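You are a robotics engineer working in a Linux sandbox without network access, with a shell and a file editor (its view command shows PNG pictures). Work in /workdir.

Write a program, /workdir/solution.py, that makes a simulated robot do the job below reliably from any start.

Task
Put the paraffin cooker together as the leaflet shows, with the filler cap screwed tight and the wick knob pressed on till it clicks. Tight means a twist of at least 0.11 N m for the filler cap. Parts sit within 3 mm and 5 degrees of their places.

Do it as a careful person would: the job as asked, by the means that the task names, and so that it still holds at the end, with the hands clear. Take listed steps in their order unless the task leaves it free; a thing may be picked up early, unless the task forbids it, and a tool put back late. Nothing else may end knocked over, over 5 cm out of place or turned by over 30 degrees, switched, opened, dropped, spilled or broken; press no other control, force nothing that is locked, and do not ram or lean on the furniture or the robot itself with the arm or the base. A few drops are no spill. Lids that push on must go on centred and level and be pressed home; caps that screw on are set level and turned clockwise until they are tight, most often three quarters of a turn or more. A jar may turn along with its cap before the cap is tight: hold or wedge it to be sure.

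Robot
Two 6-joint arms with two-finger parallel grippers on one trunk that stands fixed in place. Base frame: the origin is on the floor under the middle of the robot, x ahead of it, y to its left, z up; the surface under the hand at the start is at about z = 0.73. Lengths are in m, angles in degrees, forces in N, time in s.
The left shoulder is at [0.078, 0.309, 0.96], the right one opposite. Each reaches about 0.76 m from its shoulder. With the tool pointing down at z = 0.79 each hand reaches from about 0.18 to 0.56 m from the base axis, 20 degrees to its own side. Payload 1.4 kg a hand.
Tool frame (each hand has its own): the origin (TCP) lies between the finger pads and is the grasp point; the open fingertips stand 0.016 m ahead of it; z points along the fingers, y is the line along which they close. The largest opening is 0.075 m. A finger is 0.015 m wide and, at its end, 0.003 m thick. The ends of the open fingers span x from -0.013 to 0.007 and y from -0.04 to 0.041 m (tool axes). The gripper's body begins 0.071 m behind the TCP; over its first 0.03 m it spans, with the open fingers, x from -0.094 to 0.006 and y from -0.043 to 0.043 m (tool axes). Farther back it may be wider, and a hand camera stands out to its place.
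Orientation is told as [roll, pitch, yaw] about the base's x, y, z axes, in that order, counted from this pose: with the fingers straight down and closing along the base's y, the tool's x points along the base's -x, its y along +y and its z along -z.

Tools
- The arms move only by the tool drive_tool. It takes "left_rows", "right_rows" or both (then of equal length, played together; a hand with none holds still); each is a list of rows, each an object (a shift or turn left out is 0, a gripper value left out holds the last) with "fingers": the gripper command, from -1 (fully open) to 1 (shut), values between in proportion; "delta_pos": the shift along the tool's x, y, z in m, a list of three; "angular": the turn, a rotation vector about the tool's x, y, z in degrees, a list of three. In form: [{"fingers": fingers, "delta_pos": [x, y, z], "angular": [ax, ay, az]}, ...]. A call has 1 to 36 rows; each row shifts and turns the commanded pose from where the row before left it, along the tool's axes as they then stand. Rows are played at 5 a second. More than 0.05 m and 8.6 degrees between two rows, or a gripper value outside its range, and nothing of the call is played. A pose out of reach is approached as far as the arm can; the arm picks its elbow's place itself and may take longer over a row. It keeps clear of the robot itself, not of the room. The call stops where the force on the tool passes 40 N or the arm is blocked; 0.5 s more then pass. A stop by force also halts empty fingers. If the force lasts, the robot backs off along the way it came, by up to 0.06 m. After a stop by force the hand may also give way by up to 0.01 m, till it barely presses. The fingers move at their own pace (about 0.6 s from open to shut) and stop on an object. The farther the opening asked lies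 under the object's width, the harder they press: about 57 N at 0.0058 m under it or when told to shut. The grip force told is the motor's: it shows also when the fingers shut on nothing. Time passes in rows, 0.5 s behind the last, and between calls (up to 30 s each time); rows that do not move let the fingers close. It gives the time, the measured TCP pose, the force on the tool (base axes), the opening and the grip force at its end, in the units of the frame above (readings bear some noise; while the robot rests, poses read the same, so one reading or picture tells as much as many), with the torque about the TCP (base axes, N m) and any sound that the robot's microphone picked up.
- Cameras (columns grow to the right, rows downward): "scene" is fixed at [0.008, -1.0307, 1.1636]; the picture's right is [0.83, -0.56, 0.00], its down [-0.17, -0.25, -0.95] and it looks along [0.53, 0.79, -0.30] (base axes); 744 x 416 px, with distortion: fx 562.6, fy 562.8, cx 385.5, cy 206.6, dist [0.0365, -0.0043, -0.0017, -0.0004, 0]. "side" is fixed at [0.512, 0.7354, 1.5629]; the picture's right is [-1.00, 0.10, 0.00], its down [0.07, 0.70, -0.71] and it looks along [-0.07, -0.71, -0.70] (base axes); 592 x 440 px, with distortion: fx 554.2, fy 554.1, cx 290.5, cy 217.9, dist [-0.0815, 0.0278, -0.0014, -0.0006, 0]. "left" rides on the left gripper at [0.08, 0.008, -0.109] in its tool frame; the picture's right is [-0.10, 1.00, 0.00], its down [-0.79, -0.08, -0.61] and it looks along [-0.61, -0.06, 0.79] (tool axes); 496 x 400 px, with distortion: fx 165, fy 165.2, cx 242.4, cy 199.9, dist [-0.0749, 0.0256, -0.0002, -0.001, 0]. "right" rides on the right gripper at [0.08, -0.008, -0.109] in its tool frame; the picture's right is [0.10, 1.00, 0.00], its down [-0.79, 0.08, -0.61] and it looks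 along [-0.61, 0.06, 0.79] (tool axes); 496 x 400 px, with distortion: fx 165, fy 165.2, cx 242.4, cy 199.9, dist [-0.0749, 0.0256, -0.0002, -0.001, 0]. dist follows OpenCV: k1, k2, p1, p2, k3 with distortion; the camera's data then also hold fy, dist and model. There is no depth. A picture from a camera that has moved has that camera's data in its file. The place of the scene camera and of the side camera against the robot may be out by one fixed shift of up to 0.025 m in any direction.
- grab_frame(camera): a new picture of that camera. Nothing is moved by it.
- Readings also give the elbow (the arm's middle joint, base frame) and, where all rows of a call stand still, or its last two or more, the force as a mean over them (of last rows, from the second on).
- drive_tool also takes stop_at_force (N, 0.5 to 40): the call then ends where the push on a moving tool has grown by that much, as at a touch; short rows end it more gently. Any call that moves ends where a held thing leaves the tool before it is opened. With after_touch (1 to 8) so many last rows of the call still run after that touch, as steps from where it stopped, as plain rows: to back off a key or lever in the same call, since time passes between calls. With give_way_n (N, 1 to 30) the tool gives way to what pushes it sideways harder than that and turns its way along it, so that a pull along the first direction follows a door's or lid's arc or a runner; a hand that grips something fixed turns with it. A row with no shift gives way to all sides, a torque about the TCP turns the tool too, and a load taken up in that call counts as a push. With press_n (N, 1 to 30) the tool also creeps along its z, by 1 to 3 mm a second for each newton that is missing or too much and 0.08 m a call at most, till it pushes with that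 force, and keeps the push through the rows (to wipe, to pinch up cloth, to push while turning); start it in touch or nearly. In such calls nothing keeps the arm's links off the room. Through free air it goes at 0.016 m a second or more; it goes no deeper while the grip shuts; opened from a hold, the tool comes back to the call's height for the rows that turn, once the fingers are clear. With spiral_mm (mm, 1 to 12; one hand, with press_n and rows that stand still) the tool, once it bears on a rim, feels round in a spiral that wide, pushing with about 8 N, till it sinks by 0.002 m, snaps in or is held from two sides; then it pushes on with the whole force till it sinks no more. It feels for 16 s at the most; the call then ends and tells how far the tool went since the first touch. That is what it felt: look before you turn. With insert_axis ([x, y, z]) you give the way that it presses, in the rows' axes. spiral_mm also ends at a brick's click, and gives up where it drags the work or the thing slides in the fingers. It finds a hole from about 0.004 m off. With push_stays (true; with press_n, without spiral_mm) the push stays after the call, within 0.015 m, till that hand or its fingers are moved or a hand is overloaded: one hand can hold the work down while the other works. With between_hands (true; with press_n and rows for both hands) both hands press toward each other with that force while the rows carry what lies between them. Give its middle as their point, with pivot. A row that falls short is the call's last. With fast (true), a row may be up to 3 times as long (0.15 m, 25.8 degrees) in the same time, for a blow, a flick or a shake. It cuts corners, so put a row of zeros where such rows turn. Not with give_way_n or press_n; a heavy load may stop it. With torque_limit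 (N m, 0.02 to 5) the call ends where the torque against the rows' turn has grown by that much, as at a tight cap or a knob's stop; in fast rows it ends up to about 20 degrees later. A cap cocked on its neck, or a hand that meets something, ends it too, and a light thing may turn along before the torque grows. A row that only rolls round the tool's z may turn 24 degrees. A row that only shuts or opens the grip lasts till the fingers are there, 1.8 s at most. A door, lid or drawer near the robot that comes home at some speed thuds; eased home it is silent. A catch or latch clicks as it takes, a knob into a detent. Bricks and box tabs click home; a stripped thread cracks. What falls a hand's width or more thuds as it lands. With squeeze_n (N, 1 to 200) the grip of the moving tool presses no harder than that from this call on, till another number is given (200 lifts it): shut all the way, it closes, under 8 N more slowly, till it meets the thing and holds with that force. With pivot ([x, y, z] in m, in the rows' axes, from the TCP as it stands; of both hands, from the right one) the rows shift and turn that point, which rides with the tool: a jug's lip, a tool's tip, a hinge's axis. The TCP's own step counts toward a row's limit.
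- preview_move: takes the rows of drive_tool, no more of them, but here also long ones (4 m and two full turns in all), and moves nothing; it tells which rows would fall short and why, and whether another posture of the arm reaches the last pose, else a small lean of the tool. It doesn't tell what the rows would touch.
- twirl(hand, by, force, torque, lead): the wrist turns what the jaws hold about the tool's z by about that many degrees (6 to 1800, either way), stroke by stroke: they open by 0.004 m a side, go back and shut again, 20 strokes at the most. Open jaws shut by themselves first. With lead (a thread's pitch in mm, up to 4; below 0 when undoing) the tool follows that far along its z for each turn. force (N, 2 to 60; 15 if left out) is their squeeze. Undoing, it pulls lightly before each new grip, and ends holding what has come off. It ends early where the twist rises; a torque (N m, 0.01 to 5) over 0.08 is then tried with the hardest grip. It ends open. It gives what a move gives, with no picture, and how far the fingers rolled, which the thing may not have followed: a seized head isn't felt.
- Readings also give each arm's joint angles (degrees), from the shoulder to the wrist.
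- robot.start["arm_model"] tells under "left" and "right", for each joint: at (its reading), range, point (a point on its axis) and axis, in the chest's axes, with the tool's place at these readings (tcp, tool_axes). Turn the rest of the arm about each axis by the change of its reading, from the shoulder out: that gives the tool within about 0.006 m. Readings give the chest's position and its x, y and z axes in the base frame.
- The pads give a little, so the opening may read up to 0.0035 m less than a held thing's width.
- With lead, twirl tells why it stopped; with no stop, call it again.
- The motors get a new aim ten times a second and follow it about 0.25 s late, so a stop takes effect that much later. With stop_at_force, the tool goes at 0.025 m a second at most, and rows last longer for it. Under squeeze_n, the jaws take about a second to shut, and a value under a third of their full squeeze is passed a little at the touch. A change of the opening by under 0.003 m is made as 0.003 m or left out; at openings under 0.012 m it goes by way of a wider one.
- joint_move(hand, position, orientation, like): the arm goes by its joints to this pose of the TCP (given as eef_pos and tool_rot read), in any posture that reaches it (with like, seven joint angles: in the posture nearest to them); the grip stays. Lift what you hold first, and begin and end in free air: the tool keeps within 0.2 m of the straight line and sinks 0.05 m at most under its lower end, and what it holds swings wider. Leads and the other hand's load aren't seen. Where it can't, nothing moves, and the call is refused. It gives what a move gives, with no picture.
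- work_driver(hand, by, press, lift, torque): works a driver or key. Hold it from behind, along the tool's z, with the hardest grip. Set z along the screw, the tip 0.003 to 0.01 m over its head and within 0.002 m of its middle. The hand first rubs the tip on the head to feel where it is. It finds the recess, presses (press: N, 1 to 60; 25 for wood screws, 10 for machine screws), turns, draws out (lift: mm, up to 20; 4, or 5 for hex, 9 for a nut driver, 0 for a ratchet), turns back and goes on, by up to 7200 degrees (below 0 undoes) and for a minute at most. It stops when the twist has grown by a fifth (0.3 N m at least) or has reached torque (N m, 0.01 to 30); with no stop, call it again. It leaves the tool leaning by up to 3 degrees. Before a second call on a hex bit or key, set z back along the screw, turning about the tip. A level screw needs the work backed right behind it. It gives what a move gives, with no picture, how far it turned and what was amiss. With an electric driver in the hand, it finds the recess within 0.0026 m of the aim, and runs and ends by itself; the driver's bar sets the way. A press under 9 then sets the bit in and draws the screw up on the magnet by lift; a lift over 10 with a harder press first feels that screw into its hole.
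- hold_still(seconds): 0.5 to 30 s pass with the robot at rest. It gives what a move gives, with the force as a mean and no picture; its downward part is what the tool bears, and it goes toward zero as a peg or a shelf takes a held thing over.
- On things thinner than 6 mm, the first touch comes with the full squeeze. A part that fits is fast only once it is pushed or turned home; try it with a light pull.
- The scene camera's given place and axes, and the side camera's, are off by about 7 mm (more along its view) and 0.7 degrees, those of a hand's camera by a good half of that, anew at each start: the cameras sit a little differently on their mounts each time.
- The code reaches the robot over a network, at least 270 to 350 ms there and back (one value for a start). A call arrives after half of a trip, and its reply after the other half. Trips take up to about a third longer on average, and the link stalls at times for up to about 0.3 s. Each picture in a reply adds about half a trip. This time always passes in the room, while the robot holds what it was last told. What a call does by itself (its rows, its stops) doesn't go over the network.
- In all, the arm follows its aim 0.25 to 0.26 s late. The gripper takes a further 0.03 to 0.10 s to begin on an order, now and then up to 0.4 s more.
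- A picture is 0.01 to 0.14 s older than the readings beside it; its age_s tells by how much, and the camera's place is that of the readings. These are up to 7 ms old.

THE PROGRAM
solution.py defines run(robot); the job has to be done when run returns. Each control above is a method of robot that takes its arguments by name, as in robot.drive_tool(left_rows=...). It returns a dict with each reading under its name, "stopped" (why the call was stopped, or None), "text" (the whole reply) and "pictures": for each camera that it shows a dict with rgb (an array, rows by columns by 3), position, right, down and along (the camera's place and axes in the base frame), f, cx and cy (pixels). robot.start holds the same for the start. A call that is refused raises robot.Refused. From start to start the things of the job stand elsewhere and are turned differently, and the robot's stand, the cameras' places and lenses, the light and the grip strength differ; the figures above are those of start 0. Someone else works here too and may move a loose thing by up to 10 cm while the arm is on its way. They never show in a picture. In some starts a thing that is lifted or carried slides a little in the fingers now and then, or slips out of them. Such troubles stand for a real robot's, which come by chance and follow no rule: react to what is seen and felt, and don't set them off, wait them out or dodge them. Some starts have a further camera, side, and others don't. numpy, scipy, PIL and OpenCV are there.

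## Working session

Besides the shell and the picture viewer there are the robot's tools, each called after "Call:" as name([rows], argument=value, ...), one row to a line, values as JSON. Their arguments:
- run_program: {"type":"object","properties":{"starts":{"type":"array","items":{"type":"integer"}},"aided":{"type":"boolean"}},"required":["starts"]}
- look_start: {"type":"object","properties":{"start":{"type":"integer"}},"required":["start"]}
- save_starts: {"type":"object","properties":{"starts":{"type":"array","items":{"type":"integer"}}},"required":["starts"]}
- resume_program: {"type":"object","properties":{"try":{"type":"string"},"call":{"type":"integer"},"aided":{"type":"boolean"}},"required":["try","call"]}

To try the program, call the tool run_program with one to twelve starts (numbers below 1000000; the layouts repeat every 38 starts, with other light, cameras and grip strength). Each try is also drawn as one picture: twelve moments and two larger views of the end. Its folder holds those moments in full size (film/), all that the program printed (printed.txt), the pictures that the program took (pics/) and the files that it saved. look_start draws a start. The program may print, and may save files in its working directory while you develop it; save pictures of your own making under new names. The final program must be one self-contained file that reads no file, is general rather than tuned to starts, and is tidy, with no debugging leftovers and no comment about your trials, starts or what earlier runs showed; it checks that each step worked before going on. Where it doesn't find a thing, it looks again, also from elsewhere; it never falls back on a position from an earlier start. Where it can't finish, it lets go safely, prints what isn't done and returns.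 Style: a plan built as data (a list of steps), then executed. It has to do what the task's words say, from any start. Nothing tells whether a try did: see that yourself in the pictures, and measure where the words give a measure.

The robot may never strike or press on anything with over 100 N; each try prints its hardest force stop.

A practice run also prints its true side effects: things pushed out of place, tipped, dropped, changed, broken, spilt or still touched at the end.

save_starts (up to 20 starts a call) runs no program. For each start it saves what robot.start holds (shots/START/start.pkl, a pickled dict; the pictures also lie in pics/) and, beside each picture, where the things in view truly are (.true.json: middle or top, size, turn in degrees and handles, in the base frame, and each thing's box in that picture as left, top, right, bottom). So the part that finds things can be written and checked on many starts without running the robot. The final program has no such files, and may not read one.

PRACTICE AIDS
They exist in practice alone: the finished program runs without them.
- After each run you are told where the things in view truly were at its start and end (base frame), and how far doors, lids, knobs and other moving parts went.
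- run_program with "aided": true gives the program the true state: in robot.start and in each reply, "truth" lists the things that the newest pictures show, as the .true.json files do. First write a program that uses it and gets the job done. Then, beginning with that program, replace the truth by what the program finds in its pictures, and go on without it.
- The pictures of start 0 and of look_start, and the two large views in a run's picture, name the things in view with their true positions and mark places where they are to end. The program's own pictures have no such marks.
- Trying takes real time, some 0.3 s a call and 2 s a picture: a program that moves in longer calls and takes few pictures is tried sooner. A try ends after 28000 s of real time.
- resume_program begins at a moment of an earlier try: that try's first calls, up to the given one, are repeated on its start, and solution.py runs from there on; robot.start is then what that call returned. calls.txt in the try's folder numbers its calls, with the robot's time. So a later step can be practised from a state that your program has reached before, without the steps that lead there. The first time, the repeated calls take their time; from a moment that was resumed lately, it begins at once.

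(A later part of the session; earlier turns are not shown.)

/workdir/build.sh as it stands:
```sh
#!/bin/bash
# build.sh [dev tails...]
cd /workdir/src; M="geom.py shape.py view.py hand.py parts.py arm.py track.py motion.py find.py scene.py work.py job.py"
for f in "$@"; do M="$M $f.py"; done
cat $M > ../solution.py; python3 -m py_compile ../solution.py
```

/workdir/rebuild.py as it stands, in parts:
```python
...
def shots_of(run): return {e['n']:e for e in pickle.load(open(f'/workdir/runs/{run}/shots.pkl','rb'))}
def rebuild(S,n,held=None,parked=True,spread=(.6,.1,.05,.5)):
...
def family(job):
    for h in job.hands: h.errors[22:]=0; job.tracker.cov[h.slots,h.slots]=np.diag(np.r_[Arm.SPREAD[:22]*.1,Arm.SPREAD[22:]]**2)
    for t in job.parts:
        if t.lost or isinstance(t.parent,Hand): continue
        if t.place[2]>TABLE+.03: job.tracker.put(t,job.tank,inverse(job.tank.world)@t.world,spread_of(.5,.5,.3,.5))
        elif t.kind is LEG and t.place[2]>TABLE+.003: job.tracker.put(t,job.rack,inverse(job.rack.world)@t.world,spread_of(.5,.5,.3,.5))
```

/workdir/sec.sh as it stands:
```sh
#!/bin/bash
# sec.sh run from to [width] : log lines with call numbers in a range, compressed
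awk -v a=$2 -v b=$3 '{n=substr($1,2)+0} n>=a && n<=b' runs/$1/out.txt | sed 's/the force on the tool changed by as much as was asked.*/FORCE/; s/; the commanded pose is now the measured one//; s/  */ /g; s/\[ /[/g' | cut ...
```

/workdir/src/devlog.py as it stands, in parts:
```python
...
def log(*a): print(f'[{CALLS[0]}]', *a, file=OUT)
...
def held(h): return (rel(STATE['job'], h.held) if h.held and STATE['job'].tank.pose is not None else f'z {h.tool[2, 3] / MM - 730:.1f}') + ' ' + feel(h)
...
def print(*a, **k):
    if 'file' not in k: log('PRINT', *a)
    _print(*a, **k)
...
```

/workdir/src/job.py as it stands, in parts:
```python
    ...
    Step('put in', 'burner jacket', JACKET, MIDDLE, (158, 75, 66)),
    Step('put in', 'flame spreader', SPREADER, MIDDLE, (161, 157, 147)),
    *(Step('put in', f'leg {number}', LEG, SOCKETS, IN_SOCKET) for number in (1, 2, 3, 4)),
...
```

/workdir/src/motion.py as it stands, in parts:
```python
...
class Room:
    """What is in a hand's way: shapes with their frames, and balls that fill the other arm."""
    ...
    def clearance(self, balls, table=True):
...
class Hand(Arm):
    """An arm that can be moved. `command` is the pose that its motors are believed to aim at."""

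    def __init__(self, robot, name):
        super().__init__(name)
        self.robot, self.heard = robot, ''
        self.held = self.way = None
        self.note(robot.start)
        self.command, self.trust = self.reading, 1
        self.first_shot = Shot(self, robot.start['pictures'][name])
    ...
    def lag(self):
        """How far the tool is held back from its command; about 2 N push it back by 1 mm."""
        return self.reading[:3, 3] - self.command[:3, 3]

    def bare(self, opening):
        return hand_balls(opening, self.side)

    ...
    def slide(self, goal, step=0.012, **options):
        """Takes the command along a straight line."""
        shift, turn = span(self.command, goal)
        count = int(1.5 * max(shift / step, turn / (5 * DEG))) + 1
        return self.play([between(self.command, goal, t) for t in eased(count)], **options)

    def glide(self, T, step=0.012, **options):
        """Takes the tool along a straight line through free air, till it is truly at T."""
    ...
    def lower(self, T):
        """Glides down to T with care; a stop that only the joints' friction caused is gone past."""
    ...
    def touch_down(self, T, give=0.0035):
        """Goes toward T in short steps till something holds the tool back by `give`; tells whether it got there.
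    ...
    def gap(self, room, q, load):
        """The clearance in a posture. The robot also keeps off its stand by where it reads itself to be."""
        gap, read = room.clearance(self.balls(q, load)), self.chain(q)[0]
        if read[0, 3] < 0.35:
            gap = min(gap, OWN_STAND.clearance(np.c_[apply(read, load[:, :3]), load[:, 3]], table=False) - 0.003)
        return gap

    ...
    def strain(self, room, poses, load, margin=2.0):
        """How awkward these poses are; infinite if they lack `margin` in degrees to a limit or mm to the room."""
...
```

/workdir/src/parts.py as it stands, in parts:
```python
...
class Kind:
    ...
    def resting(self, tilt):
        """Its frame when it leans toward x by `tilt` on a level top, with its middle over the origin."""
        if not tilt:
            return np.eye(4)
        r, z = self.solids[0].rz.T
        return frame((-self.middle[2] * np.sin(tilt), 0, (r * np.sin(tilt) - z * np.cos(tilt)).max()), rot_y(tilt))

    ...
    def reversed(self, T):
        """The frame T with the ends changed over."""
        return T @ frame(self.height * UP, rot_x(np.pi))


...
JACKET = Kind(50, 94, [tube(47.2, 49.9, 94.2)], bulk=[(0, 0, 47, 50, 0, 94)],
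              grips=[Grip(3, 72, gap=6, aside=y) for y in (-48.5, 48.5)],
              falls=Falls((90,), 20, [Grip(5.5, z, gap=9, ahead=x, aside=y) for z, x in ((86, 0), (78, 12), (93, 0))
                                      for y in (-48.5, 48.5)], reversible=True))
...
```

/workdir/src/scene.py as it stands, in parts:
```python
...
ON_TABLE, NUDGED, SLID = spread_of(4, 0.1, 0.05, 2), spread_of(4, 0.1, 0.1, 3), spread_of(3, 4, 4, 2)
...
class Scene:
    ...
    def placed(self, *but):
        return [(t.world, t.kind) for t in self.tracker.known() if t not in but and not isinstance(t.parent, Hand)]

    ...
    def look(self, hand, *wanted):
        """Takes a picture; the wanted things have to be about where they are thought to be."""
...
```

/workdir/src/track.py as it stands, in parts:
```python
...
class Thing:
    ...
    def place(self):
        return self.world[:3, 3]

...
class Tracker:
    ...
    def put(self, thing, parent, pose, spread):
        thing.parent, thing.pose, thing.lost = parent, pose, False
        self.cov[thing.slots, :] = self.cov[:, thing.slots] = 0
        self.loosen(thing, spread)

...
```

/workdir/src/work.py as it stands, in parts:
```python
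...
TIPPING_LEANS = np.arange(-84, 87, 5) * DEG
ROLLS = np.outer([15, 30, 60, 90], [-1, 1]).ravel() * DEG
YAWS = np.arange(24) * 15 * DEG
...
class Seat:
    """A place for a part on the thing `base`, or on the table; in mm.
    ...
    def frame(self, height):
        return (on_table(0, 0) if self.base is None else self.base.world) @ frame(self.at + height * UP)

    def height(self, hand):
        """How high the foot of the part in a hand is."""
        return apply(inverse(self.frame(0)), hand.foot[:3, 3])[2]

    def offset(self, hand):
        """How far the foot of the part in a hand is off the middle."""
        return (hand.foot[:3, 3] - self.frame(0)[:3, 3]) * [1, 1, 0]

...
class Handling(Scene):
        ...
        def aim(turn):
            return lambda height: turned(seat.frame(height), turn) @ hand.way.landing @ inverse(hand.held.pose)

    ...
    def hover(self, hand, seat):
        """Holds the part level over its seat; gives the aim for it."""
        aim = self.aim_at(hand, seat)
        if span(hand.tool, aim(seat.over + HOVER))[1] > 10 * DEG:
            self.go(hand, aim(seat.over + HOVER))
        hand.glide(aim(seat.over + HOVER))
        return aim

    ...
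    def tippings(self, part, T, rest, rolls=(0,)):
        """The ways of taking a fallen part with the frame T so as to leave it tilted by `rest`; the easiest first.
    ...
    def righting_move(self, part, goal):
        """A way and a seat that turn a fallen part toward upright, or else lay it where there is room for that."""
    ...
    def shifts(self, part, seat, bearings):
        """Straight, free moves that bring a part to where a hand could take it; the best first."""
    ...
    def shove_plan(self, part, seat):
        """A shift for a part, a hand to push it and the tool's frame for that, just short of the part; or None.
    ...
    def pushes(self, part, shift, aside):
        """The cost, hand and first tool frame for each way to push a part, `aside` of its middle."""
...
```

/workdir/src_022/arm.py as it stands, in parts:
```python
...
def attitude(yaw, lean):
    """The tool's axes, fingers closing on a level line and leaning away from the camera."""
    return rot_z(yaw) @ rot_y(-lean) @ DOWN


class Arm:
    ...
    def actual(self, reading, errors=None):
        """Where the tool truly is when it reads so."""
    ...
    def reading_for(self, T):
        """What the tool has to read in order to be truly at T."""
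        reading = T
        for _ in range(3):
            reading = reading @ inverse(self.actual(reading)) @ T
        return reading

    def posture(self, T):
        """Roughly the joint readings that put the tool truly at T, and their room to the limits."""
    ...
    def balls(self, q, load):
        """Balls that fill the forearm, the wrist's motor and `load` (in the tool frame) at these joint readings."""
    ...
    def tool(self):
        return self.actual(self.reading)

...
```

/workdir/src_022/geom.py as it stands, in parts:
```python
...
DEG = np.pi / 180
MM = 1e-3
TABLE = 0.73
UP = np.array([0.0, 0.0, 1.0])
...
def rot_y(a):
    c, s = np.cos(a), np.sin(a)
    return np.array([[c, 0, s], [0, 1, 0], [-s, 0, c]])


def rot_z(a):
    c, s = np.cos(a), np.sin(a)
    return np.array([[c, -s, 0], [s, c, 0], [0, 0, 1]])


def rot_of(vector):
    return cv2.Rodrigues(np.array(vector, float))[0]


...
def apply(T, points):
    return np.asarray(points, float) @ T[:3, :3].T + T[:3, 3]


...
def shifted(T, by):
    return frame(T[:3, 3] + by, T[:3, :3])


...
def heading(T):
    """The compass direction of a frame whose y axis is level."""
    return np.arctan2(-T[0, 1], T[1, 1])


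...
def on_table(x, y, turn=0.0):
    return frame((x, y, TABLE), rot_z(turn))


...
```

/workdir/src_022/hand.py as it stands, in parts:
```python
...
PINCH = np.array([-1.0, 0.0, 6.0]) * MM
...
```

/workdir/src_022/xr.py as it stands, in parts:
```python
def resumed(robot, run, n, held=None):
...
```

View /workdir/runs/025_start1034/film.png

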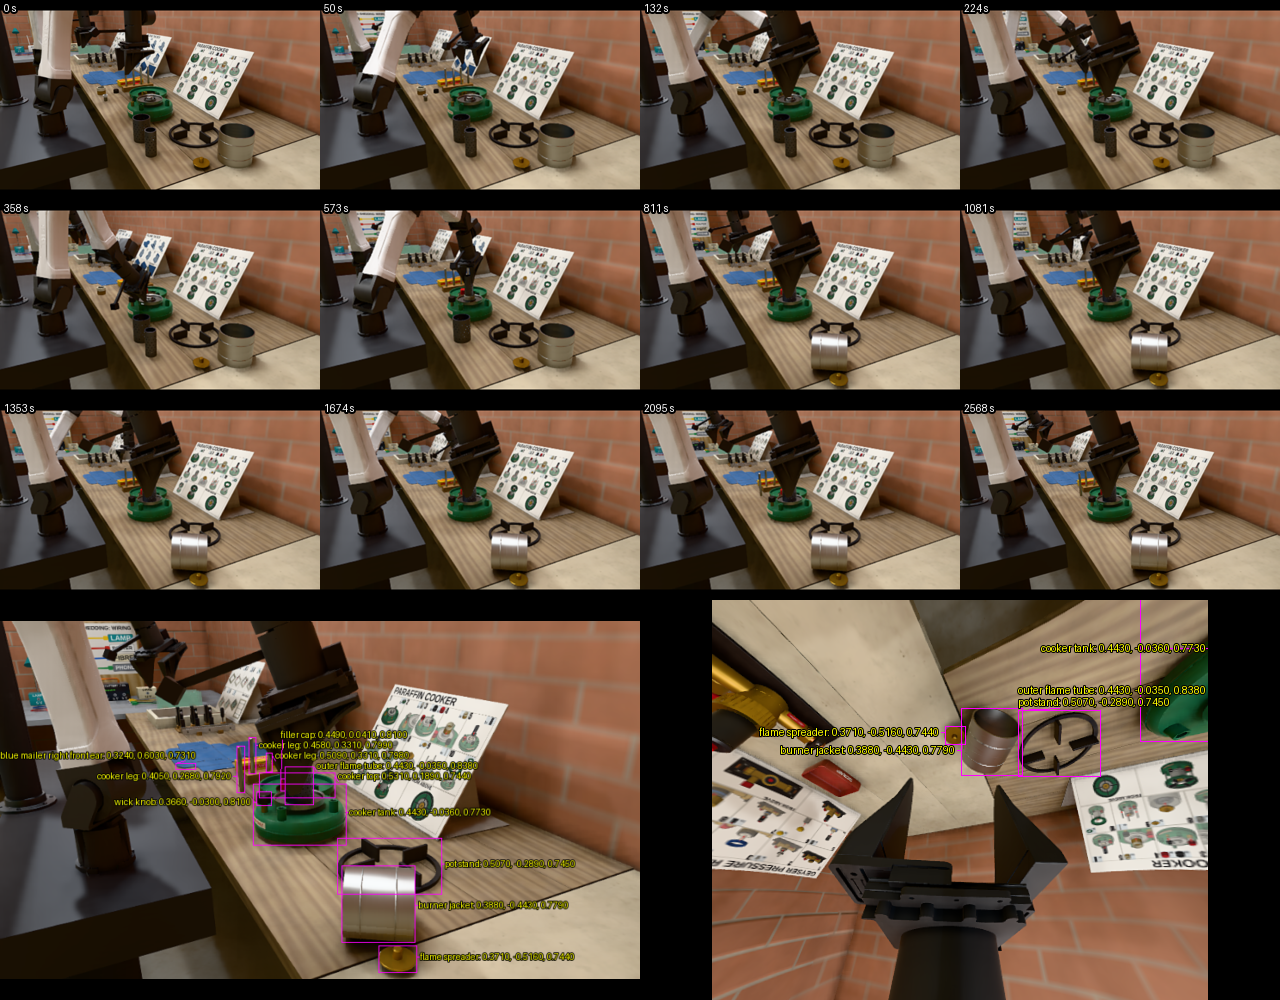

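```bash
cd /workdir && cat rebuild.py; ./sec.sh 025_start1034 344 372 220 | head -30
```

```text
"""Rebuilds a Job from a logged shot."""
import pickle,time,sys
exec(''.join(open(f'/workdir/src/{f}.py').read() for f in 'geom shape view hand parts arm track motion find scene work job'.split()))
np.set_printoptions(precision=2,suppress=True,linewidth=200)
_d=open('/workdir/dev.py').read();exec(_d[_d.index('def virtual'):_d.index('def truth')])
class Fake:
    Refused=Exception
    def __init__(s,start): s.start=pickle.load(open(f'/workdir/shots/{start}/start.pkl','rb'))
def data(e):
    T=e['told'];return dict(rgb=cv2.imdecode(e['png'],1),f=e['focal'][0],fy=e['focal'][1],cx=e['centre'][0],cy=e['centre'][1],dist=e['dist'],position=T[:3,3],right=T[:3,0],down=T[:3,1],along=T[:3,2])
def shots_of(run): return {e['n']:e for e in pickle.load(open(f'/workdir/runs/{run}/shots.pkl','rb'))}
def rebuild(S,n,held=None,parked=True,spread=(.6,.1,.05,.5)):
    job=Job(Fake(0));e=S[n];H={h.name:h for h in job.hands};job.tracker.cov*=.01
    for x in S.values():
        if x['n']<=n:
            h=H[x['hand']];h.errors=x['errors'].copy();h.mount=inverse(x['reading'])@x['told'];h.opening=x['opening'];h.reading=h.command=h.seen_at=x['reading']
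    hand=H[e['hand']];o=job.other(hand)
    if parked: o.reading=o.command=o.chain(o.rest_joints)[0]
    T={t.name:t for t in job.tracker.things}
    for name,W in e['things'].items(): job.tracker.put(T[name],None,W,spread_of(*spread))
    job.table=ConvexHull([W[:2,3] for k,W in next(x for x in S.values() if len(x['things'])>12)['things'].items() if 'leaflet' not in k and 'pack' not in k]).equations
    if held:
        p=T[held];job.tracker.reparent(p,hand);hand.held=p;hand.way=Way(hand,p.kind.grips[0],0,0)
    return job,hand,T
def shot_of(job,e):
    h={h.name:h for h in job.hands}[e['hand']];h.opening=e['opening'];return Shot(h,data(e))
def overlay(job,shot,thing,W,N=420):
    cam=shot.camera;E=job.tracker.points_in_view(shot,thing,inverse(cam)@thing.world,cam)
    return virtual(shot.picture,cam,apply(thing.world,thing.kind.middle),W,N,[(apply(thing.world,E[:,:3]),(0,255,255))],.8)
def family(job):
    for h in job.hands: h.errors[22:]=0; job.tracker.cov[h.slots,h.slots]=np.diag(np.r_[Arm.SPREAD[:22]*.1,Arm.SPREAD[22:]]**2)
    for t in job.parts:
        if t.lost or isinstance(t.parent,Hand): continue
        if t.place[2]>TABLE+.03: job.tracker.put(t,job.tank,inverse(job.tank.world)@t.world,spread_of(.5,.5,.3,.5))
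        elif t.kind is LEG and t.place[2]>TABLE+.003: job.tracker.put(t,job.rack,inverse(job.rack.world)@t.world,spread_of(.5,.5,.3,.5))
[344] seen [0.57, 0.37]
[344] look 344 right tank:221/0.66/1.2 tank~:221/0.66/0.7 outer:220/0.37/1.0 outer:177/0.57/1.1
[344] == put in burner jacket t 644 real 1421
[344] take burner jacket right lean 28 yaw 0 cost 3.1
[347] look 347 right jacke:290/0.59/2.9 jacke~:291/0.60/1.3 stand:287/0.73/1.7
[350] look 350 right jacke:281/0.60/1.3 jacke~:281/0.60/0.8 sprea:14/0.68/0.9 stand:304/0.72/1.1
[354] taken [39.8 -49.2 80. ] lag [0.7 0.3 1.3] F [1.5 -0.4 -1.3] Mz 0.01 open 2.1 
[354] set_down tank [0. 0. 0.]
[355] SAYS stopped in row 7 (right hand): the held thing left the tool
[355] PRINT put in burner jacket: the burner jacket slipped out of the fingers; trying again
[355] LOOK FOR burner jacket
[369] inspect burner jacket True 0.31/1 0.60/90 [389. -444. 49.] t90 h146 None
[369] found [0.4 -0.5 0.8] 
[369] tip burner jacket [427.8 -470.5 779.5] tilt 90 to None t 696 real 1476
[369] tip burner jacket [427.8 -470.5 779.5] tilt 90 to None t 696 real 1477
[369] tip burner jacket [427.8 -470.5 779.5] tilt 90 to None t 696 real 1483
[369] tip burner jacket [427.8 -470.5 779.5] tilt 90 to None t 696 real 1493
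[369] PRINT put in burner jacket: the burner jacket is out of reach; trying again
[369] LOOK FOR burner jacket
```

```bash
cd /workdir && cat > t66.py <<'E'
exec(open('rebuild.py').read())
S=shots_of('025_start1034');print([n for n in S if 354<n<385])
n=min(k for k in S if k>369)
job,hand,T=rebuild(S,369);family(job)
j=T['burner jacket']
job.tracker.put(j,None,on_table(.389,-.444,146*DEG)@JACKET.resting(90*DEG),ON_TABLE);j.fell=True
sp=T['flame spreader'];print('spreader believed',sp.place)
seat=Seat(job.tank,(0,0),158,75,66)
for name,pl in (('believed',sp.place.copy()),('true',np.array([.371,-.516,TABLE])),('gone',np.array([.7,-.6,TABLE]))):
    job.tracker.put(sp,None,on_table(*pl[:2]),ON_TABLE)
    t=time.time()
    print(name,[len(job.tippings(j,j.world,r*DEG)) for r in (0,90)],[len(job.tippings(j,j.world,r*DEG,ROLLS)) for r in (0,90)])
    m=job.righting_move(j,seat);print('  move',m and (m[0].hand.name,m[0].cost,m[1].at),time.time()-t)
    p=job.shove_plan(j,seat);print('  shove',p and (p[0],p[1].name),time.time()-t)
E
OMP_NUM_THREADS=1 python t66.py
```

```text
[358, 360, 362, 364, 366, 369, 371, 373, 375, 377, 379, 381, 383]
spreader believed [ 0.42 -0.46  0.73]
believed [0, 0] [0, 0]
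  move None 29.694053411483765
  shove None 42.68201422691345
true [0, 0] [0, 0]
  move None 27.34428858757019
  shove None 93.77827906608582
gone [0, 0] [0, 0]
  move None 31.19484233856201
  shove None 136.4211392402649
```

```bash
cd /workdir && cat > t67.py <<'E'
exec(open('rebuild.py').read())
S=shots_of('025_start1034')
job,hand,T=rebuild(S,369);family(job)
j=T['burner jacket']
job.tracker.put(j,None,on_table(.389,-.444,146*DEG)@JACKET.resting(90*DEG),ON_TABLE);j.fell=True
job.tracker.put(T['flame spreader'],None,on_table(.371,-.516),ON_TABLE)
h=job.hands[1];kind=JACKET;W=j.world;tilt=np.pi/2
room=job.room(h,j,parked=True,extra=[(W,kind)]);own=Room([(W,kind)]);rest=job.room(h,j,parked=True)
frames=[frame(W[:3,3],rot_z(np.arctan2(W[1,2],W[0,2]))@rot_y(tilt))];frames.append(kind.reversed(frames[0]))
for fi,F in enumerate(frames):
  for gi,grip in enumerate(kind.falls.grips):
    for sense in (1,-1):
      o=[]
      for lean in TIPPING_LEANS:
        R=rot_y(-tilt)@attitude(np.pi*(sense<0),lean);tool=F@frame(grip.tip*UP+R@(grip.offset-PINCH),R)
        load=h.bare(grip.opening);g0=own.clearance(np.c_[apply(tool,load[:,:3]),load[:,3]],table=False)/MM
        if g0<1: continue
        q,r=h.posture(tool);o.append(f'{lean/DEG:.0f}:r{r/DEG:.0f}g{h.gap(rest,q,load)/MM:.0f}')
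      if o: print(fi,gi,sense,np.round(tool[:2,3]/MM),' '.join(o))
E
OMP_NUM_THREADS=1 python t67.py; sed -n 1,200p src/arm.py
```

```text
0 0 1 [ 389. -385.] -84:r-62g-53 -79:r-58g-52 -74:r-54g-50 -69:r-51g-45 -64:r-48g-39 -59:r-45g-31 -54:r-43g-19 -49:r-42g0 -44:r-41g20 -39:r-40g40 -34:r-40g42 -29:r-40g42
0 0 -1 [ 325. -459.] 81:r-65g-65 86:r-74g-86
0 1 1 [ 335. -466.] -84:r-71g-79 -79:r-68g-98 -74:r-66g-97 -69:r-66g-94 -64:r-66g-77 -59:r-65g-56 -54:r-65g-45 -49:r-65g-33 -44:r-65g-14 -39:r-64g-3 -34:r-64g7 -29:r-64g20
0 1 -1 [ 379. -379.] 81:r-44g-40 86:r-56g-46
0 2 1 [ 396. -390.] -84:r-62g-45 -79:r-59g-44 -74:r-55g-40 -69:r-52g-35 -64:r-49g-29 -59:r-47g-20
0 2 -1 [ 330. -463.] 71:r-37g-37 76:r-51g-57 81:r-62g-77 86:r-71g-85
0 3 1 [ 342. -471.] -84:r-69g-90 -79:r-67g-89 -74:r-67g-87 -69:r-66g-83 -64:r-66g-66 -59:r-66g-46
0 3 -1 [ 385. -383.] 71:r-18g-21 76:r-32g-34 81:r-45g-46 86:r-55g-58
0 4 1 [ 383. -381.] -84:r-62g-59 -79:r-57g-58 -74:r-53g-55 -69:r-50g-50 -64:r-47g-44 -59:r-44g-37 -54:r-42g-23 -49:r-41g-3 -44:r-40g17 -39:r-39g37 -34:r-39g42 -29:r-39g42 -24:r-40g43 -19:r-40g43
0 4 -1 [ 319. -455.] 71:r-40g-30 76:r-56g-45 81:r-68g-65 86:r-77g-86
0 5 1 [ 329. -462.] -84:r-74g-79 -79:r-71g-101 -74:r-67g-103 -69:r-66g-98 -64:r-66g-77 -59:r-65g-57 -54:r-65g-51 -49:r-65g-33 -44:r-64g-18 -39:r-64g-9 -34:r-64g2 -29:r-64g15 -24:r-64g27 -19:r-64g31
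0 5 -1 [ 373. -375.] 71:r-17g-17 76:r-33g-38 81:r-47g-46 86:r-58g-52
1 0 1 [ 389. -503.] -84:r-715g-40 -79:r-680g-29 -74:r-639g-18 -69:r-592g-12 -64:r-540g-8 -59:r-483g-0 -54:r-422g7 -49:r-356g15 -44:r-287g16 -39:r-214g13 -34:r-139g10 -29:r-62g10
1 0 -1 [ 453. -429.] 81:r-585g-18 86:r-639g-25
1 1 1 [ 443. -422.] -84:r-770g-38 -79:r-734g-27 -74:r-693g-16 -69:r-646g-5 -64:r-593g7 -59:r-535g20 -54:r-473g24 -49:r-407g29 -44:r-337g35 -39:r-264g42 -34:r-188g42 -29:r-110g42
1 1 -1 [ 399. -509.] 81:r-532g-19 86:r-584g-26
1 2 1 [ 382. -498.] -84:r-647g-33 -79:r-609g-23 -74:r-566g-11 -69:r-517g-9 -64:r-463g-4 -59:r-404g7
1 2 -1 [ 448. -425.] 71:r-451g-12 76:r-510g-21 81:r-564g-28 86:r-614g-35
1 3 1 [ 436. -417.] -84:r-702g-31 -79:r-664g-21 -74:r-620g-9 -69:r-570g2 -64:r-516g14 -59:r-456g26
1 3 -1 [ 393. -505.] 71:r-400g-13 76:r-458g-22 81:r-511g-30 86:r-559g-37
1 4 1 [ 395. -507.] -84:r-752g-38 -79:r-717g-28 -74:r-676g-17 -69:r-629g-13 -64:r-577g-8 -59:r-520g0 -54:r-458g7 -49:r-391g15 -44:r-321g17 -39:r-248g14 -34:r-172g10 -29:r-93g10 -24:r-15g18 -19:r2g17
1 4 -1 [ 459. -433.] 71:r-501g-1 76:r-564g-10 81:r-622g-17 86:r-676g-24
1 5 1 [ 449. -426.] -84:r-807g-36 -79:r-772g-26 -74:r-730g-15 -69:r-683g-4 -64:r-630g8 -59:r-572g20 -54:r-509g25 -49:r-442g30 -44:r-371g35 -39:r-298g42 -34:r-221g42 -29:r-142g41 -24:r-62g42 -19:r-4g43
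1 5 -1 [ 405. -513.] 71:r-450g-2 76:r-511g-11 81:r-568g-18 86:r-621g-25
# --------------------------------------------------------------------------- the arms

UPPER, FORE, LINK, NOSE, OFFSET, BEND = 0.264, 0.2523, 0.074, 0.1664, 0.044, 13.76 * DEG
DOWN = np.diag([-1.0, 1.0, -1.0])
LOWEST = np.array([-140, -80, 22, -85, -84, -113]) * DEG
HIGHEST = np.array([140, 115, 170, 85, 84, 113]) * DEG
STRETCHED = 28 * DEG  # the elbow's true angle under which the arm gets unsteady
STIFFNESS = np.array([400, 400, 220, 18, 18, 18])  # N m / rad


def attitude(yaw, lean):
    """The tool's axes, fingers closing on a level line and leaning away from the camera."""
    return rot_z(yaw) @ rot_y(-lean) @ DOWN


class Arm:
    """Kinematics of one arm, and its errors as the tracker has estimated them.

    `errors` holds the joints' offsets (6), the base's shift and turn (6), the give of four joints
    under their load (4), the camera's seat (6) and what is left over in the present pose (6).
    """

    SPREAD = np.r_[np.array([1.2, 1.2, 1.2, 2.8, 1.8, 2.3]) * DEG, 0.03, 0.015, 0.006,
                   np.array([0.7, 1.0, 1.2]) * DEG, np.array([0.1, 0.2, 0.5, 0.3]) * DEG,
                   0.0025, 0.003, 0.006, np.full(3, 0.4 * DEG), np.full(3, 0.0006), np.full(3, 0.2 * DEG)]
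    SEAT, REST = slice(16, 22), slice(22, 28)

    def __init__(self, name):
        self.name = name
        self.side = 1 if name == 'left' else -1
        self.base = np.array([0.06, 0.3 * self.side, 0.96])
        self.errors = np.zeros(28)
        self.errors[12:16] = np.array([0.03, 0.12, 0.5, 0.3]) * DEG
        self.slots = self.mount = self.reading = self.seen_at = None
        self.opening = 0.075

    def chain(self, q):
        """The tool's frame and the places of shoulder, elbow and the two wrist joints."""
        A = rot_z(q[0])
        joints = [self.base + 0.02 * A[:, 0]]
        for a, length in ((q[1], UPPER), (q[1] + q[2] - BEND, FORE), (q[1] + q[2] + q[3], LINK)):
            joints.append(joints[-1] + length * (np.sin(a) * A[:, 0] + np.cos(a) * UP))
        R = A @ rot_y(q[1] + q[2] + q[3] - np.pi) @ rot_x(q[4]) @ DOWN @ rot_z(q[5])
        return frame(joints[-1] + NOSE * R[:, 2] + OFFSET * R[:, 0], R), np.array(joints)

    def solve(self, T):
        """Joint angles for a tool frame, and their least room to a limit (below 0: out of reach)."""
        R = T[:3, :3]
        w = T[:3, 3] - NOSE * R[:, 2] - OFFSET * R[:, 0] - self.base
        bearing = np.arctan2(w[1], w[0])
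        local = rot_z(-bearing) @ R
        sway = np.arcsin(np.clip(local[1, 2], -1, 1))
        pitch = np.arctan2(local[0, 2], local[2, 2]) % (2 * np.pi)
        M = (rot_y(pitch - np.pi) @ rot_x(sway) @ DOWN).T @ local
        r, z = np.hypot(w[0], w[1]) - 0.02 - LINK * np.sin(pitch), w[2] - LINK * np.cos(pitch)
        cosine = (r * r + z * z - UPPER ** 2 - FORE ** 2) / (2 * UPPER * FORE)
        fold = np.arccos(np.clip(cosine, -1, 1))
        lift = np.arctan2(r, z) - np.arctan2(FORE * np.sin(fold), UPPER + FORE * np.cos(fold))
        q = np.array([bearing, lift, fold + BEND, pitch - lift - fold - BEND, sway, np.arctan2(M[1, 0], M[0, 0])])
        return q, self.room(q) - max(abs(cosine) - 1, 0) * 10

    @staticmethod
    def room(q):
        """The least angle to a joint's limit; near full stretch the elbow's counts for less."""
        return min(((q - LOWEST) * [1, 1, 0.3, 1, 1, 1]).min(), (HIGHEST - q).min())

    def footing(self, errors):
        return frame(self.base) @ nudge(errors[6:12]) @ frame(-self.base)

    def actual(self, reading, errors=None):
        """Where the tool truly is when it reads so."""
        e = self.errors if errors is None else errors
        q = self.solve(reading)[0]
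        tool, joints = self.chain(q)
        centres = np.r_[(joints[:-1] + joints[1:]) / 2, [joints[3], apply(tool, (-0.04, 0, -0.09))]]
        weights = -9.81 * np.array([1.5, 1.0, 0.45, 0.4, 0.7])[:, None] * UP
        across = rot_z(q[0])[:, 1]
        axes = (across, across, across, rot_z(q[0]) @ rot_y(q[1] + q[2] + q[3] - np.pi)[:, 0])
        load = np.array([np.cross(centres[j:] - joints[j], weights[j:]).sum(0) @ axes[j] for j in range(4)])
        bent = q + e[:6] + np.r_[0, e[12:16] * (load - [8.0, 5.0, 0.4, 0.0]), 0]
        return self.footing(e) @ self.chain(bent)[0] @ inverse(tool) @ reading @ nudge(e[self.REST])

    def reading_for(self, T):
        """What the tool has to read in order to be truly at T."""
        reading = T
        for _ in range(3):
            reading = reading @ inverse(self.actual(reading)) @ T
        return reading

    def posture(self, T):
        """Roughly the joint readings that put the tool truly at T, and their room to the limits."""
        q, room = self.solve(inverse(self.footing(self.errors)) @ T)
        q = q - self.errors[:6]
        if room < -5 * DEG:
            return q, room
        stretch = self.solve(T)[0][2] - STRETCHED if q[2] < 75 * DEG else np.inf
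        return q, min(self.room(q), room + 5 * DEG, 0.3 * stretch)

    def balls(self, q, load):
        """Balls that fill the forearm, the wrist's motor and `load` (in the tool frame) at these joint readings."""
        q = q + self.errors[:6]
        tool, joints = self.chain(q)
        motor = joints[3] + rot_z(q[0]) @ rot_y(q[1] + q[2] + q[3]) @ (-0.06, 0, 0)
        links = [joints[1], (joints[1] + joints[2]) / 2, joints[2], joints[3], motor]
        places = apply(self.footing(self.errors), np.r_[apply(tool, load[:, :3]), links])
        return np.c_[places, np.r_[load[:, 3], np.full(len(links), 0.045)]]

    @property
    def tool(self):
        return self.actual(self.reading)

    @property
    def eye(self):
        """The camera's frame in the tool's."""
        return self.mount @ nudge(self.errors[self.SEAT])
```

```bash
cd /workdir && cat > t68.py <<'E'
exec(open('rebuild.py').read())
S=shots_of('025_start1034')
job,hand,T=rebuild(S,369);family(job)
j=T['burner jacket']
job.tracker.put(j,None,on_table(.389,-.444,146*DEG)@JACKET.resting(90*DEG),ON_TABLE);j.fell=True
job.tracker.put(T['flame spreader'],None,on_table(.371,-.516),ON_TABLE)
seat=Seat(job.tank,(0,0),158,75,66)
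things=Room(job.placed(j));balls=np.c_[apply(j.world,JACKET.balls[:,:3]),JACKET.balls[:,3]]
print('clear',things.clearance(balls,table=False))
for b in heading(j.world)+YAWS[::12]:
    for far in np.arange(.02,.25,.02):
        sh=far*rot_z(b)[:,0];w=job.tippings(j,shifted(j.world,sh),np.pi/2)
        print(round(b/DEG),round(far,2),round(things.clearance(balls+np.r_[sh,0],table=False)/MM),len(w),w and round(w[0].cost,1))
t=time.time();sh=job.shifts(j,seat,heading(j.world)+YAWS[::2]);print(np.array(sh),time.time()-t)
for s in sh[:3]+[.14*rot_z(-34*DEG)[:,0]]:
    P=list(job.pushes(j,s,0));print(s,sorted(round(p[0],1) for p in P)[:4])
E
OMP_NUM_THREADS=1 python t68.py
```

```text
clear 0.010546854200587756
146 0.02 10 0 []
146 0.04 13 0 []
146 0.06 26 0 []
146 0.08 42 0 []
146 0.1 60 0 []
146 0.12 79 0 []
146 0.14 93 0 []
146 0.16 104 0 []
146 0.18 118 0 []
146 0.2 132 0 []
146 0.22 147 0 []
146 0.24 162 0 []
326 0.02 11 0 []
326 0.04 10 0 []
326 0.06 11 0 []
326 0.08 10 0 []
326 0.1 18 0 []
326 0.12 33 0 []
326 0.14 50 0 []
326 0.16 69 0 []
326 0.18 88 0 []
326 0.2 107 0 []
326 0.22 127 0 []
326 0.24 143 0 []
[] 45.77413749694824
[ 0.12 -0.08  0.  ] [np.float64(16.9), np.float64(17.2), np.float64(19.7), np.float64(20.0)]
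```

```bash
cd /workdir && cp -r src src_025 && cat > src/x8.py <<'E'
def hook(hand, seat, aim, off, way, tilt, back, over, start):
    ahead = rot_z(heading(hand.tool) + way)[:, 0]
    def pose(height, along, share):
        foot = seat.frame(seat.mouth + height * MM)[:3, 3]
        return frame(foot + along * MM * ahead + off, rot_of(np.cross(UP, ahead) * share * tilt)) @ frame(-foot) @ aim(seat.mouth + height * MM)
    st = hand.strain(STATE['job'].room(hand), [pose(start, -back, 1), pose(0, over, 1)], hand.bare(0.036), 0)
    if not np.isfinite(st): return None
    def say(w): log('      ', w, np.round(rot_z(-np.arctan2(ahead[1], ahead[0])) @ (seat.offset(hand) - off * [1, 1, 0]) / MM, 1), f'h {(seat.height(hand) - seat.mouth - off[2]) / MM:.1f}', hand.lag / MM)
    hand.glide(pose(9, -back, 1), step=0.006)
    hand.slide(hand.reading_for(pose(start, -back, 1)), 0.003); say('dip')
    hand.slide(hand.reading_for(pose(start - 0.5, over, 1)), 0.003); say('wall')
    for p in ((-2, over, 0.65), (-5, 0.7 * over, 0.25), (-8, 1, 0)):
        hand.slide(hand.reading_for(pose(*p)), 0.003); say('down')
        if hand.lag[2] > 0.005: return False
    return seat.height(hand) - off[2] < seat.mouth - 0.004
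@experiment
def run(robot):
    job, T = resumed(robot, RUN, N, 'inner flame tube')
    part = T['inner flame tube']; hand = part.parent; seat = Seat(job.tank, (0, 0), 90, 88, 72)
    job.look(hand, job.tank, part); aim = job.hover(hand, seat); rng = np.random.default_rng(1)
    hand.lower(aim(seat.mouth + 0.005)); job.look(hand, job.tank)
    hand.touch_down(shifted(aim(seat.mouth - 0.007), rot_z(heading(hand.tool)) @ [0, .003, 0]))
    high = seat.height(hand) - seat.mouth; log('rim at', high / MM)
    for k, (way, tilt) in enumerate([(w, t) for t in (12,) for w in (0, 180, 90) for _ in range(5)]):
        hand.glide(shifted(hand.actual(hand.command), (seat.mouth + 0.016 - seat.height(hand) + hand.lag[2]) * UP), step=0.005)
        if k % 5 == 0: job.look(hand, job.tank)
        off = np.r_[rng.uniform(-2.5, 2.5, 2) * MM * (k % 5 > 0), high]
        r = hook(hand, seat, aim, off, way * DEG, tilt * DEG, 8, 6, 1.5)
        log('HOOK', way, tilt, off / MM, r, held(hand))
    hand.glide(shifted(hand.actual(hand.command), 0.03 * UP), step=0.005); job.look(hand, job.tank, part)
RUN, N = '025_start1030', 236
E
./build.sh devlog xr x8; sed -n 234,238p runs/025_start1030/calls.txt | cut -c1-100
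```

```text
234 466.2 s drive_tool
235 472.2 s drive_tool
236 472.6 s grab_frame
237 474.2 s drive_tool
238 475.5 s drive_tool
```

Call:
resume_program(try="025_start1030", call=236)

```text
start 1030: the program ran to its end; ended at 672 s after 108 calls; force stops 0; side effects: ps inner is still touched; picture: runs/026_start1030/film.png
truly, at the start (base frame, m): cooker tank middle [0.376, -0.189, 0.773], turned -87.0 degrees; wick carrier middle [0.215, -0.223, 0.749], turned -127.0 degrees; inner flame tube middle [0.26, -0.552, 0.772], turned 42.0 degrees; outer flame tube middle [0.258, -0.47, 0.772], turned -179.0 degrees; burner jacket middle [0.357, -0.575, 0.777], turned -90.0 degrees; flame spreader middle [0.297, -0.344, 0.744], turned -78.0 degrees; filler strainer middle [0.529, -0.153, 0.746], turned 37.0 degrees; cooker leg middle [0.36, 0.185, 0.798], turned -90.0 degrees; cooker leg middle [0.405, 0.185, 0.798], turned -90.0 degrees; cooker leg middle [0.45, 0.185, 0.798], turned -90.0 degrees; cooker leg middle [0.495, 0.185, 0.798], turned -90.0 degrees; cooker top middle [0.437, 0.04, 0.744], turned -90.0 degrees; pot stand middle [0.442, -0.417, 0.745], turned -90.0 degrees; filler cap middle [0.23, 0.085, 0.741], turned 24.0 degrees; wick knob middle [0.248, 0.256, 0.739], turned -125.0 degrees; blue mailer right inner wall middle [0.307, 0.385, 0.731], turned to 0.0 degrees (shut 90.0, open 0.0)
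truly, at the end (base frame, m): cooker tank middle [0.378, -0.186, 0.773], turned -86.0 degrees; wick carrier middle [0.378, -0.186, 0.799], turned -75.0 degrees; inner flame tube middle [0.376, -0.185, 0.875], turned 75.0 degrees; outer flame tube middle [0.258, -0.47, 0.772], turned -179.0 degrees; burner jacket middle [0.357, -0.575, 0.777], turned -90.0 degrees; flame spreader middle [0.297, -0.344, 0.744], turned -78.0 degrees; filler strainer middle [0.374, -0.11, 0.802], turned 70.0 degrees; cooker leg middle [0.36, 0.185, 0.798], turned -90.0 degrees; cooker leg middle [0.405, 0.185, 0.798], turned -90.0 degrees; cooker leg middle [0.45, 0.185, 0.798], turned -90.0 degrees; cooker leg middle [0.495, 0.185, 0.798], turned -90.0 degrees; cooker top middle [0.437, 0.04, 0.744], turned -90.0 degrees; pot stand middle [0.442, -0.417, 0.745], turned -90.0 degrees; filler cap middle [0.373, -0.109, 0.81], turned 13.0 degrees; wick knob middle [0.302, -0.191, 0.81], turned -151.0 degrees; blue mailer right front ear middle [0.224, 0.453, 0.731], turned to -0.0 degrees (shut 90.0, open 0.0)
truly, parts that move: blue mailer right inner wall turns from 90 (shut) to 0 (open) degrees: 0 at the start, 0 to 0 on the way, 0 at the end; blue mailer right wall top turns from 90 (shut) to 0 (open) degrees: 0 at the start, 0 to 0 on the way, 0 at the end; blue mailer right front ear turns from 90 (shut) to 0 (open) degrees: -0 at the start, -0 to -0 on the way, -0 at the end
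```

```bash
cd /workdir && grep -E "HOOK|rim at|Error" runs/026_start1030/out.txt | cut -c1-150; grep -v look runs/026_start1030/out.txt | sed -n 2,16p | cut -c1-100
```

```text
[244] rim at -6.078717411029305
[250] HOOK 0 12 [ 0.   0.  -6.1] False [-3.5 -0.1 86.2] tilt [9.  2.4] yaw 30 lag [-7.4 -1.8  6.4] F [ 3.1  0.2 14.2] Mz 0.01 open 34.9
[255] HOOK 0 12 [-1.8  2.2 -6.1] False [-6.9 -0.3 87.4] tilt [9.6 2.8] yaw 30 lag [-8.4 -3.9  7.6] F [ 0.9 -0.6 14.3] Mz -0.01 open 34.9
[260] HOOK 0 12 [-0.9 -0.4 -6.1] False [-6.7 -2.  87.7] tilt [9.6 2.7] yaw 30 lag [-8.9 -3.2  7.9] F [ 0.8  1.5 13.3] Mz -0.02 open 34.9
[265] HOOK 0 12 [ 1.6 -0.5 -6.1] False [-4.1 -1.8 87.3] tilt [9.6 2.5] yaw 30 lag [-8.9 -2.9  7.5] F [ 1.3  1.  13.5] Mz 0.00 open 34.9
[270] HOOK 0 12 [ 0.2 -2.4 -6.1] False [-5.4 -3.5 87.3] tilt [9.7 2.5] yaw 30 lag [-8.6 -2.7  7.5] F [ 2.2  2.8 14.1] Mz 0.05 open 34.9
[278] HOOK 180 12 [ 0.   0.  -6.1] True [ 0.6  0.4 74.2] tilt [-0.3  0. ] yaw 30 lag [1.2 0.8 0.3] F [-0.4  0.2 -1.1] Mz 0.03 open 34.9
[285] HOOK 180 12 [-0.9  1.4 -6.1] True [ 0.6  0.8 75.1] tilt [-0.4  0.1] yaw 30 lag [ 1.9 -0.2  1.1] F [-1.3 -1.  -1.6] Mz 0.00 open 34.9
[292] HOOK 180 12 [-1.  -0.2 -6.1] True [ 0.6 -0.1 75.3] tilt [-0.4 -0.2] yaw 30 lag [2.1 0.2 1.3] F [-1.6  1.  -0.9] Mz 0.03 open 34.9
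[299] HOOK 180 12 [-1.8 -0.5 -6.1] True [ 0.7 -0.  75.7] tilt [-1.  -0.4] yaw 30 lag [2.4 0.4 1.5] F [-1.7 -0.9 -0.5] Mz -0.02 open 34.9
[306] HOOK 180 12 [-1.5 -1.2 -6.1] True [ 0.7 -0.1 75. ] tilt [-0.7 -0.5] yaw 30 lag [2.4 0.9 0.9] F [-0.7  0.5 -0.8] Mz 0.01 open 34.9
[314] HOOK 90 12 [ 0.  -0.  -6.1] True [ 0.6 -0.  75.4] tilt [-0.2  0.4] yaw 30 lag [ 0.7 -0.5  1.5] F [ 0.  -0.1 -0.4] Mz -0.01 open 34.9
[321] HOOK 90 12 [-0.1  2.4 -6.1] True [ 0.6  1.2 75.4] tilt [-0.2  0.4] yaw 30 lag [ 0.8 -1.6  1.5] F [0.  0.4 0.5] Mz 0.02 open 34.9
[326] HOOK 90 12 [ 2.3  1.1 -6.1] False [ 2.1 -4.7 87.3] tilt [-2.7 10.3] yaw 30 lag [ 1.2 -8.2  7. ] F [-0.3  0.3 12.1] Mz -0.04 open 34.9
[333] HOOK 90 12 [ 0.2 -1.1 -6.1] False [ 3.5 -8.1 87.6] tilt [-3.4 10.4] yaw 31 lag [ 4.1 -9.2  7.1] F [ 0.   1.1 15.8] Mz 0.02 open 34.9
[341] HOOK 90 12 [-1.7  2.3 -6.1] True [ 0.8  1.5 74.6] tilt [-0.4  0.5] yaw 30 lag [ 2.3 -1.2  0.7] F [-1.2 -1.4 -0.9] Mz -0.02 open 34.9
[248]        dip [-6.9  0.5  0. ] h 6.0 [0.6 0.8 4.5]
[249]        wall [-5.1  0.4  0. ] h 5.6 [-8.6 -2.5  4.5]
[250]        down [-3.4  0.8  0. ] h 4.3 [-7.4 -1.8  6.4]
[250] HOOK 0 12 [ 0.   0.  -6.1] False [-3.5 -0.1 86.2] tilt [9.  2.4] yaw 30 lag [-7.4 -1.8  6.4] F
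[253]        dip [-7.9  0.   0. ] h 6.1 [0.  0.  4.6]
[254]        wall [-5.8 -0.5  0. ] h 6.3 [-8.7 -3.4  5.2]
[255]        down [-5.8 -1.2  0. ] h 5.5 [-8.4 -3.9  7.6]
[255] HOOK 0 12 [-1.8  2.2 -6.1] False [-6.9 -0.3 87.4] tilt [9.6 2.8] yaw 30 lag [-8.4 -3.9  7.6] F
[258]        dip [-7.2  0.3  0. ] h 6.0 [0.3 0.4 4.5]
[259]        wall [-6.1 -0.2  0. ] h 6.2 [-8.9 -3.2  5.1]
[260]        down [-6.  -0.1  0. ] h 5.8 [-8.9 -3.2  7.9]
[260] HOOK 0 12 [-0.9 -0.4 -6.1] False [-6.7 -2.  87.7] tilt [9.6 2.7] yaw 30 lag [-8.9 -3.2  7.9] F
[263]        dip [-8.  -0.6  0. ] h 5.6 [ 0.2 -0.6  4.1]
[264]        wall [-6.1 -0.5  0. ] h 5.8 [-8.8 -3.7  4.7]
[265]        down [-5.9  0.3  0. ] h 5.4 [-8.9 -2.9  7.5]
```

```bash
cd /workdir && python - <<'E'
s=open('src/x8.py').read()
a=s.index("    hand.touch_down(shifted(aim(seat.mouth - 0.007)");b=s.index("    for k, (way")
s=s[:a]+"    high = -0.0006\n"+s[b:]
s=s.replace("for t in (12,) for w in (0, 180, 90) for _ in range(5)","for t in (12,) for w in (180, 0, 90, -90) for _ in range(5)")
s=s.replace("off = np.r_[rng.uniform(-2.5, 2.5, 2) * MM * (k % 5 > 0), high]","off = rot_z(heading(hand.tool)) @ np.array([(0, 0, 0), (3, 2, -1), (-3, 2, 1), (3, -2, 1), (-3, -2, -1)][k % 5]) * MM + high * UP")
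open('src/x8.py','w').write(s)
E
./build.sh devlog xr x8
```

```text
(no output)
```

Call:
resume_program(try="025_start1030", call=236)

```text
start 1030: the program ran to its end; ended at 752 s after 152 calls; force stops 0; side effects: ps inner is still touched; picture: runs/027_start1030/film.png
truly, at the start (base frame, m): cooker tank middle [0.376, -0.189, 0.773], turned -87.0 degrees; wick carrier middle [0.215, -0.223, 0.749], turned -127.0 degrees; inner flame tube middle [0.26, -0.552, 0.772], turned 42.0 degrees; outer flame tube middle [0.258, -0.47, 0.772], turned -179.0 degrees; burner jacket middle [0.357, -0.575, 0.777], turned -90.0 degrees; flame spreader middle [0.297, -0.344, 0.744], turned -78.0 degrees; filler strainer middle [0.529, -0.153, 0.746], turned 37.0 degrees; cooker leg middle [0.36, 0.185, 0.798], turned -90.0 degrees; cooker leg middle [0.405, 0.185, 0.798], turned -90.0 degrees; cooker leg middle [0.45, 0.185, 0.798], turned -90.0 degrees; cooker leg middle [0.495, 0.185, 0.798], turned -90.0 degrees; cooker top middle [0.437, 0.04, 0.744], turned -90.0 degrees; pot stand middle [0.442, -0.417, 0.745], turned -90.0 degrees; filler cap middle [0.23, 0.085, 0.741], turned 24.0 degrees; wick knob middle [0.248, 0.256, 0.739], turned -125.0 degrees; blue mailer right inner wall middle [0.307, 0.385, 0.731], turned to 0.0 degrees (shut 90.0, open 0.0)
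truly, at the end (base frame, m): cooker tank middle [0.378, -0.186, 0.773], turned -86.0 degrees; wick carrier middle [0.378, -0.187, 0.799], turned -75.0 degrees; inner flame tube middle [0.376, -0.189, 0.88], turned 75.0 degrees; outer flame tube middle [0.258, -0.47, 0.772], turned -179.0 degrees; burner jacket middle [0.357, -0.575, 0.777], turned -90.0 degrees; flame spreader middle [0.297, -0.344, 0.744], turned -78.0 degrees; cooker leg middle [0.36, 0.185, 0.798], turned -90.0 degrees; cooker leg middle [0.405, 0.185, 0.798], turned -90.0 degrees; cooker leg middle [0.45, 0.185, 0.798], turned -90.0 degrees; cooker leg middle [0.495, 0.185, 0.798], turned -90.0 degrees; cooker top middle [0.437, 0.04, 0.744], turned -90.0 degrees; pot stand middle [0.442, -0.417, 0.745], turned -90.0 degrees; filler cap middle [0.373, -0.109, 0.81], turned 13.0 degrees; wick knob middle [0.302, -0.191, 0.81], turned -151.0 degrees; blue mailer right front ear middle [0.224, 0.453, 0.731], turned to -0.0 degrees (shut 90.0, open 0.0); blue mailer right outer wall middle [0.307, 0.446, 0.731], turned to -0.0 degrees (shut 90.0, open 0.0)
truly, parts that move: blue mailer right inner wall turns from 90 (shut) to 0 (open) degrees: 0 at the start, 0 to 0 on the way, 0 at the end; blue mailer right front ear turns from 90 (shut) to 0 (open) degrees: -0 at the start, -0 to -0 on the way, -0 at the end; blue mailer right outer wall turns from 90 (shut) to 0 (open) degrees: -0 at the start, -0 to -0 on the way, -0 at the end
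```

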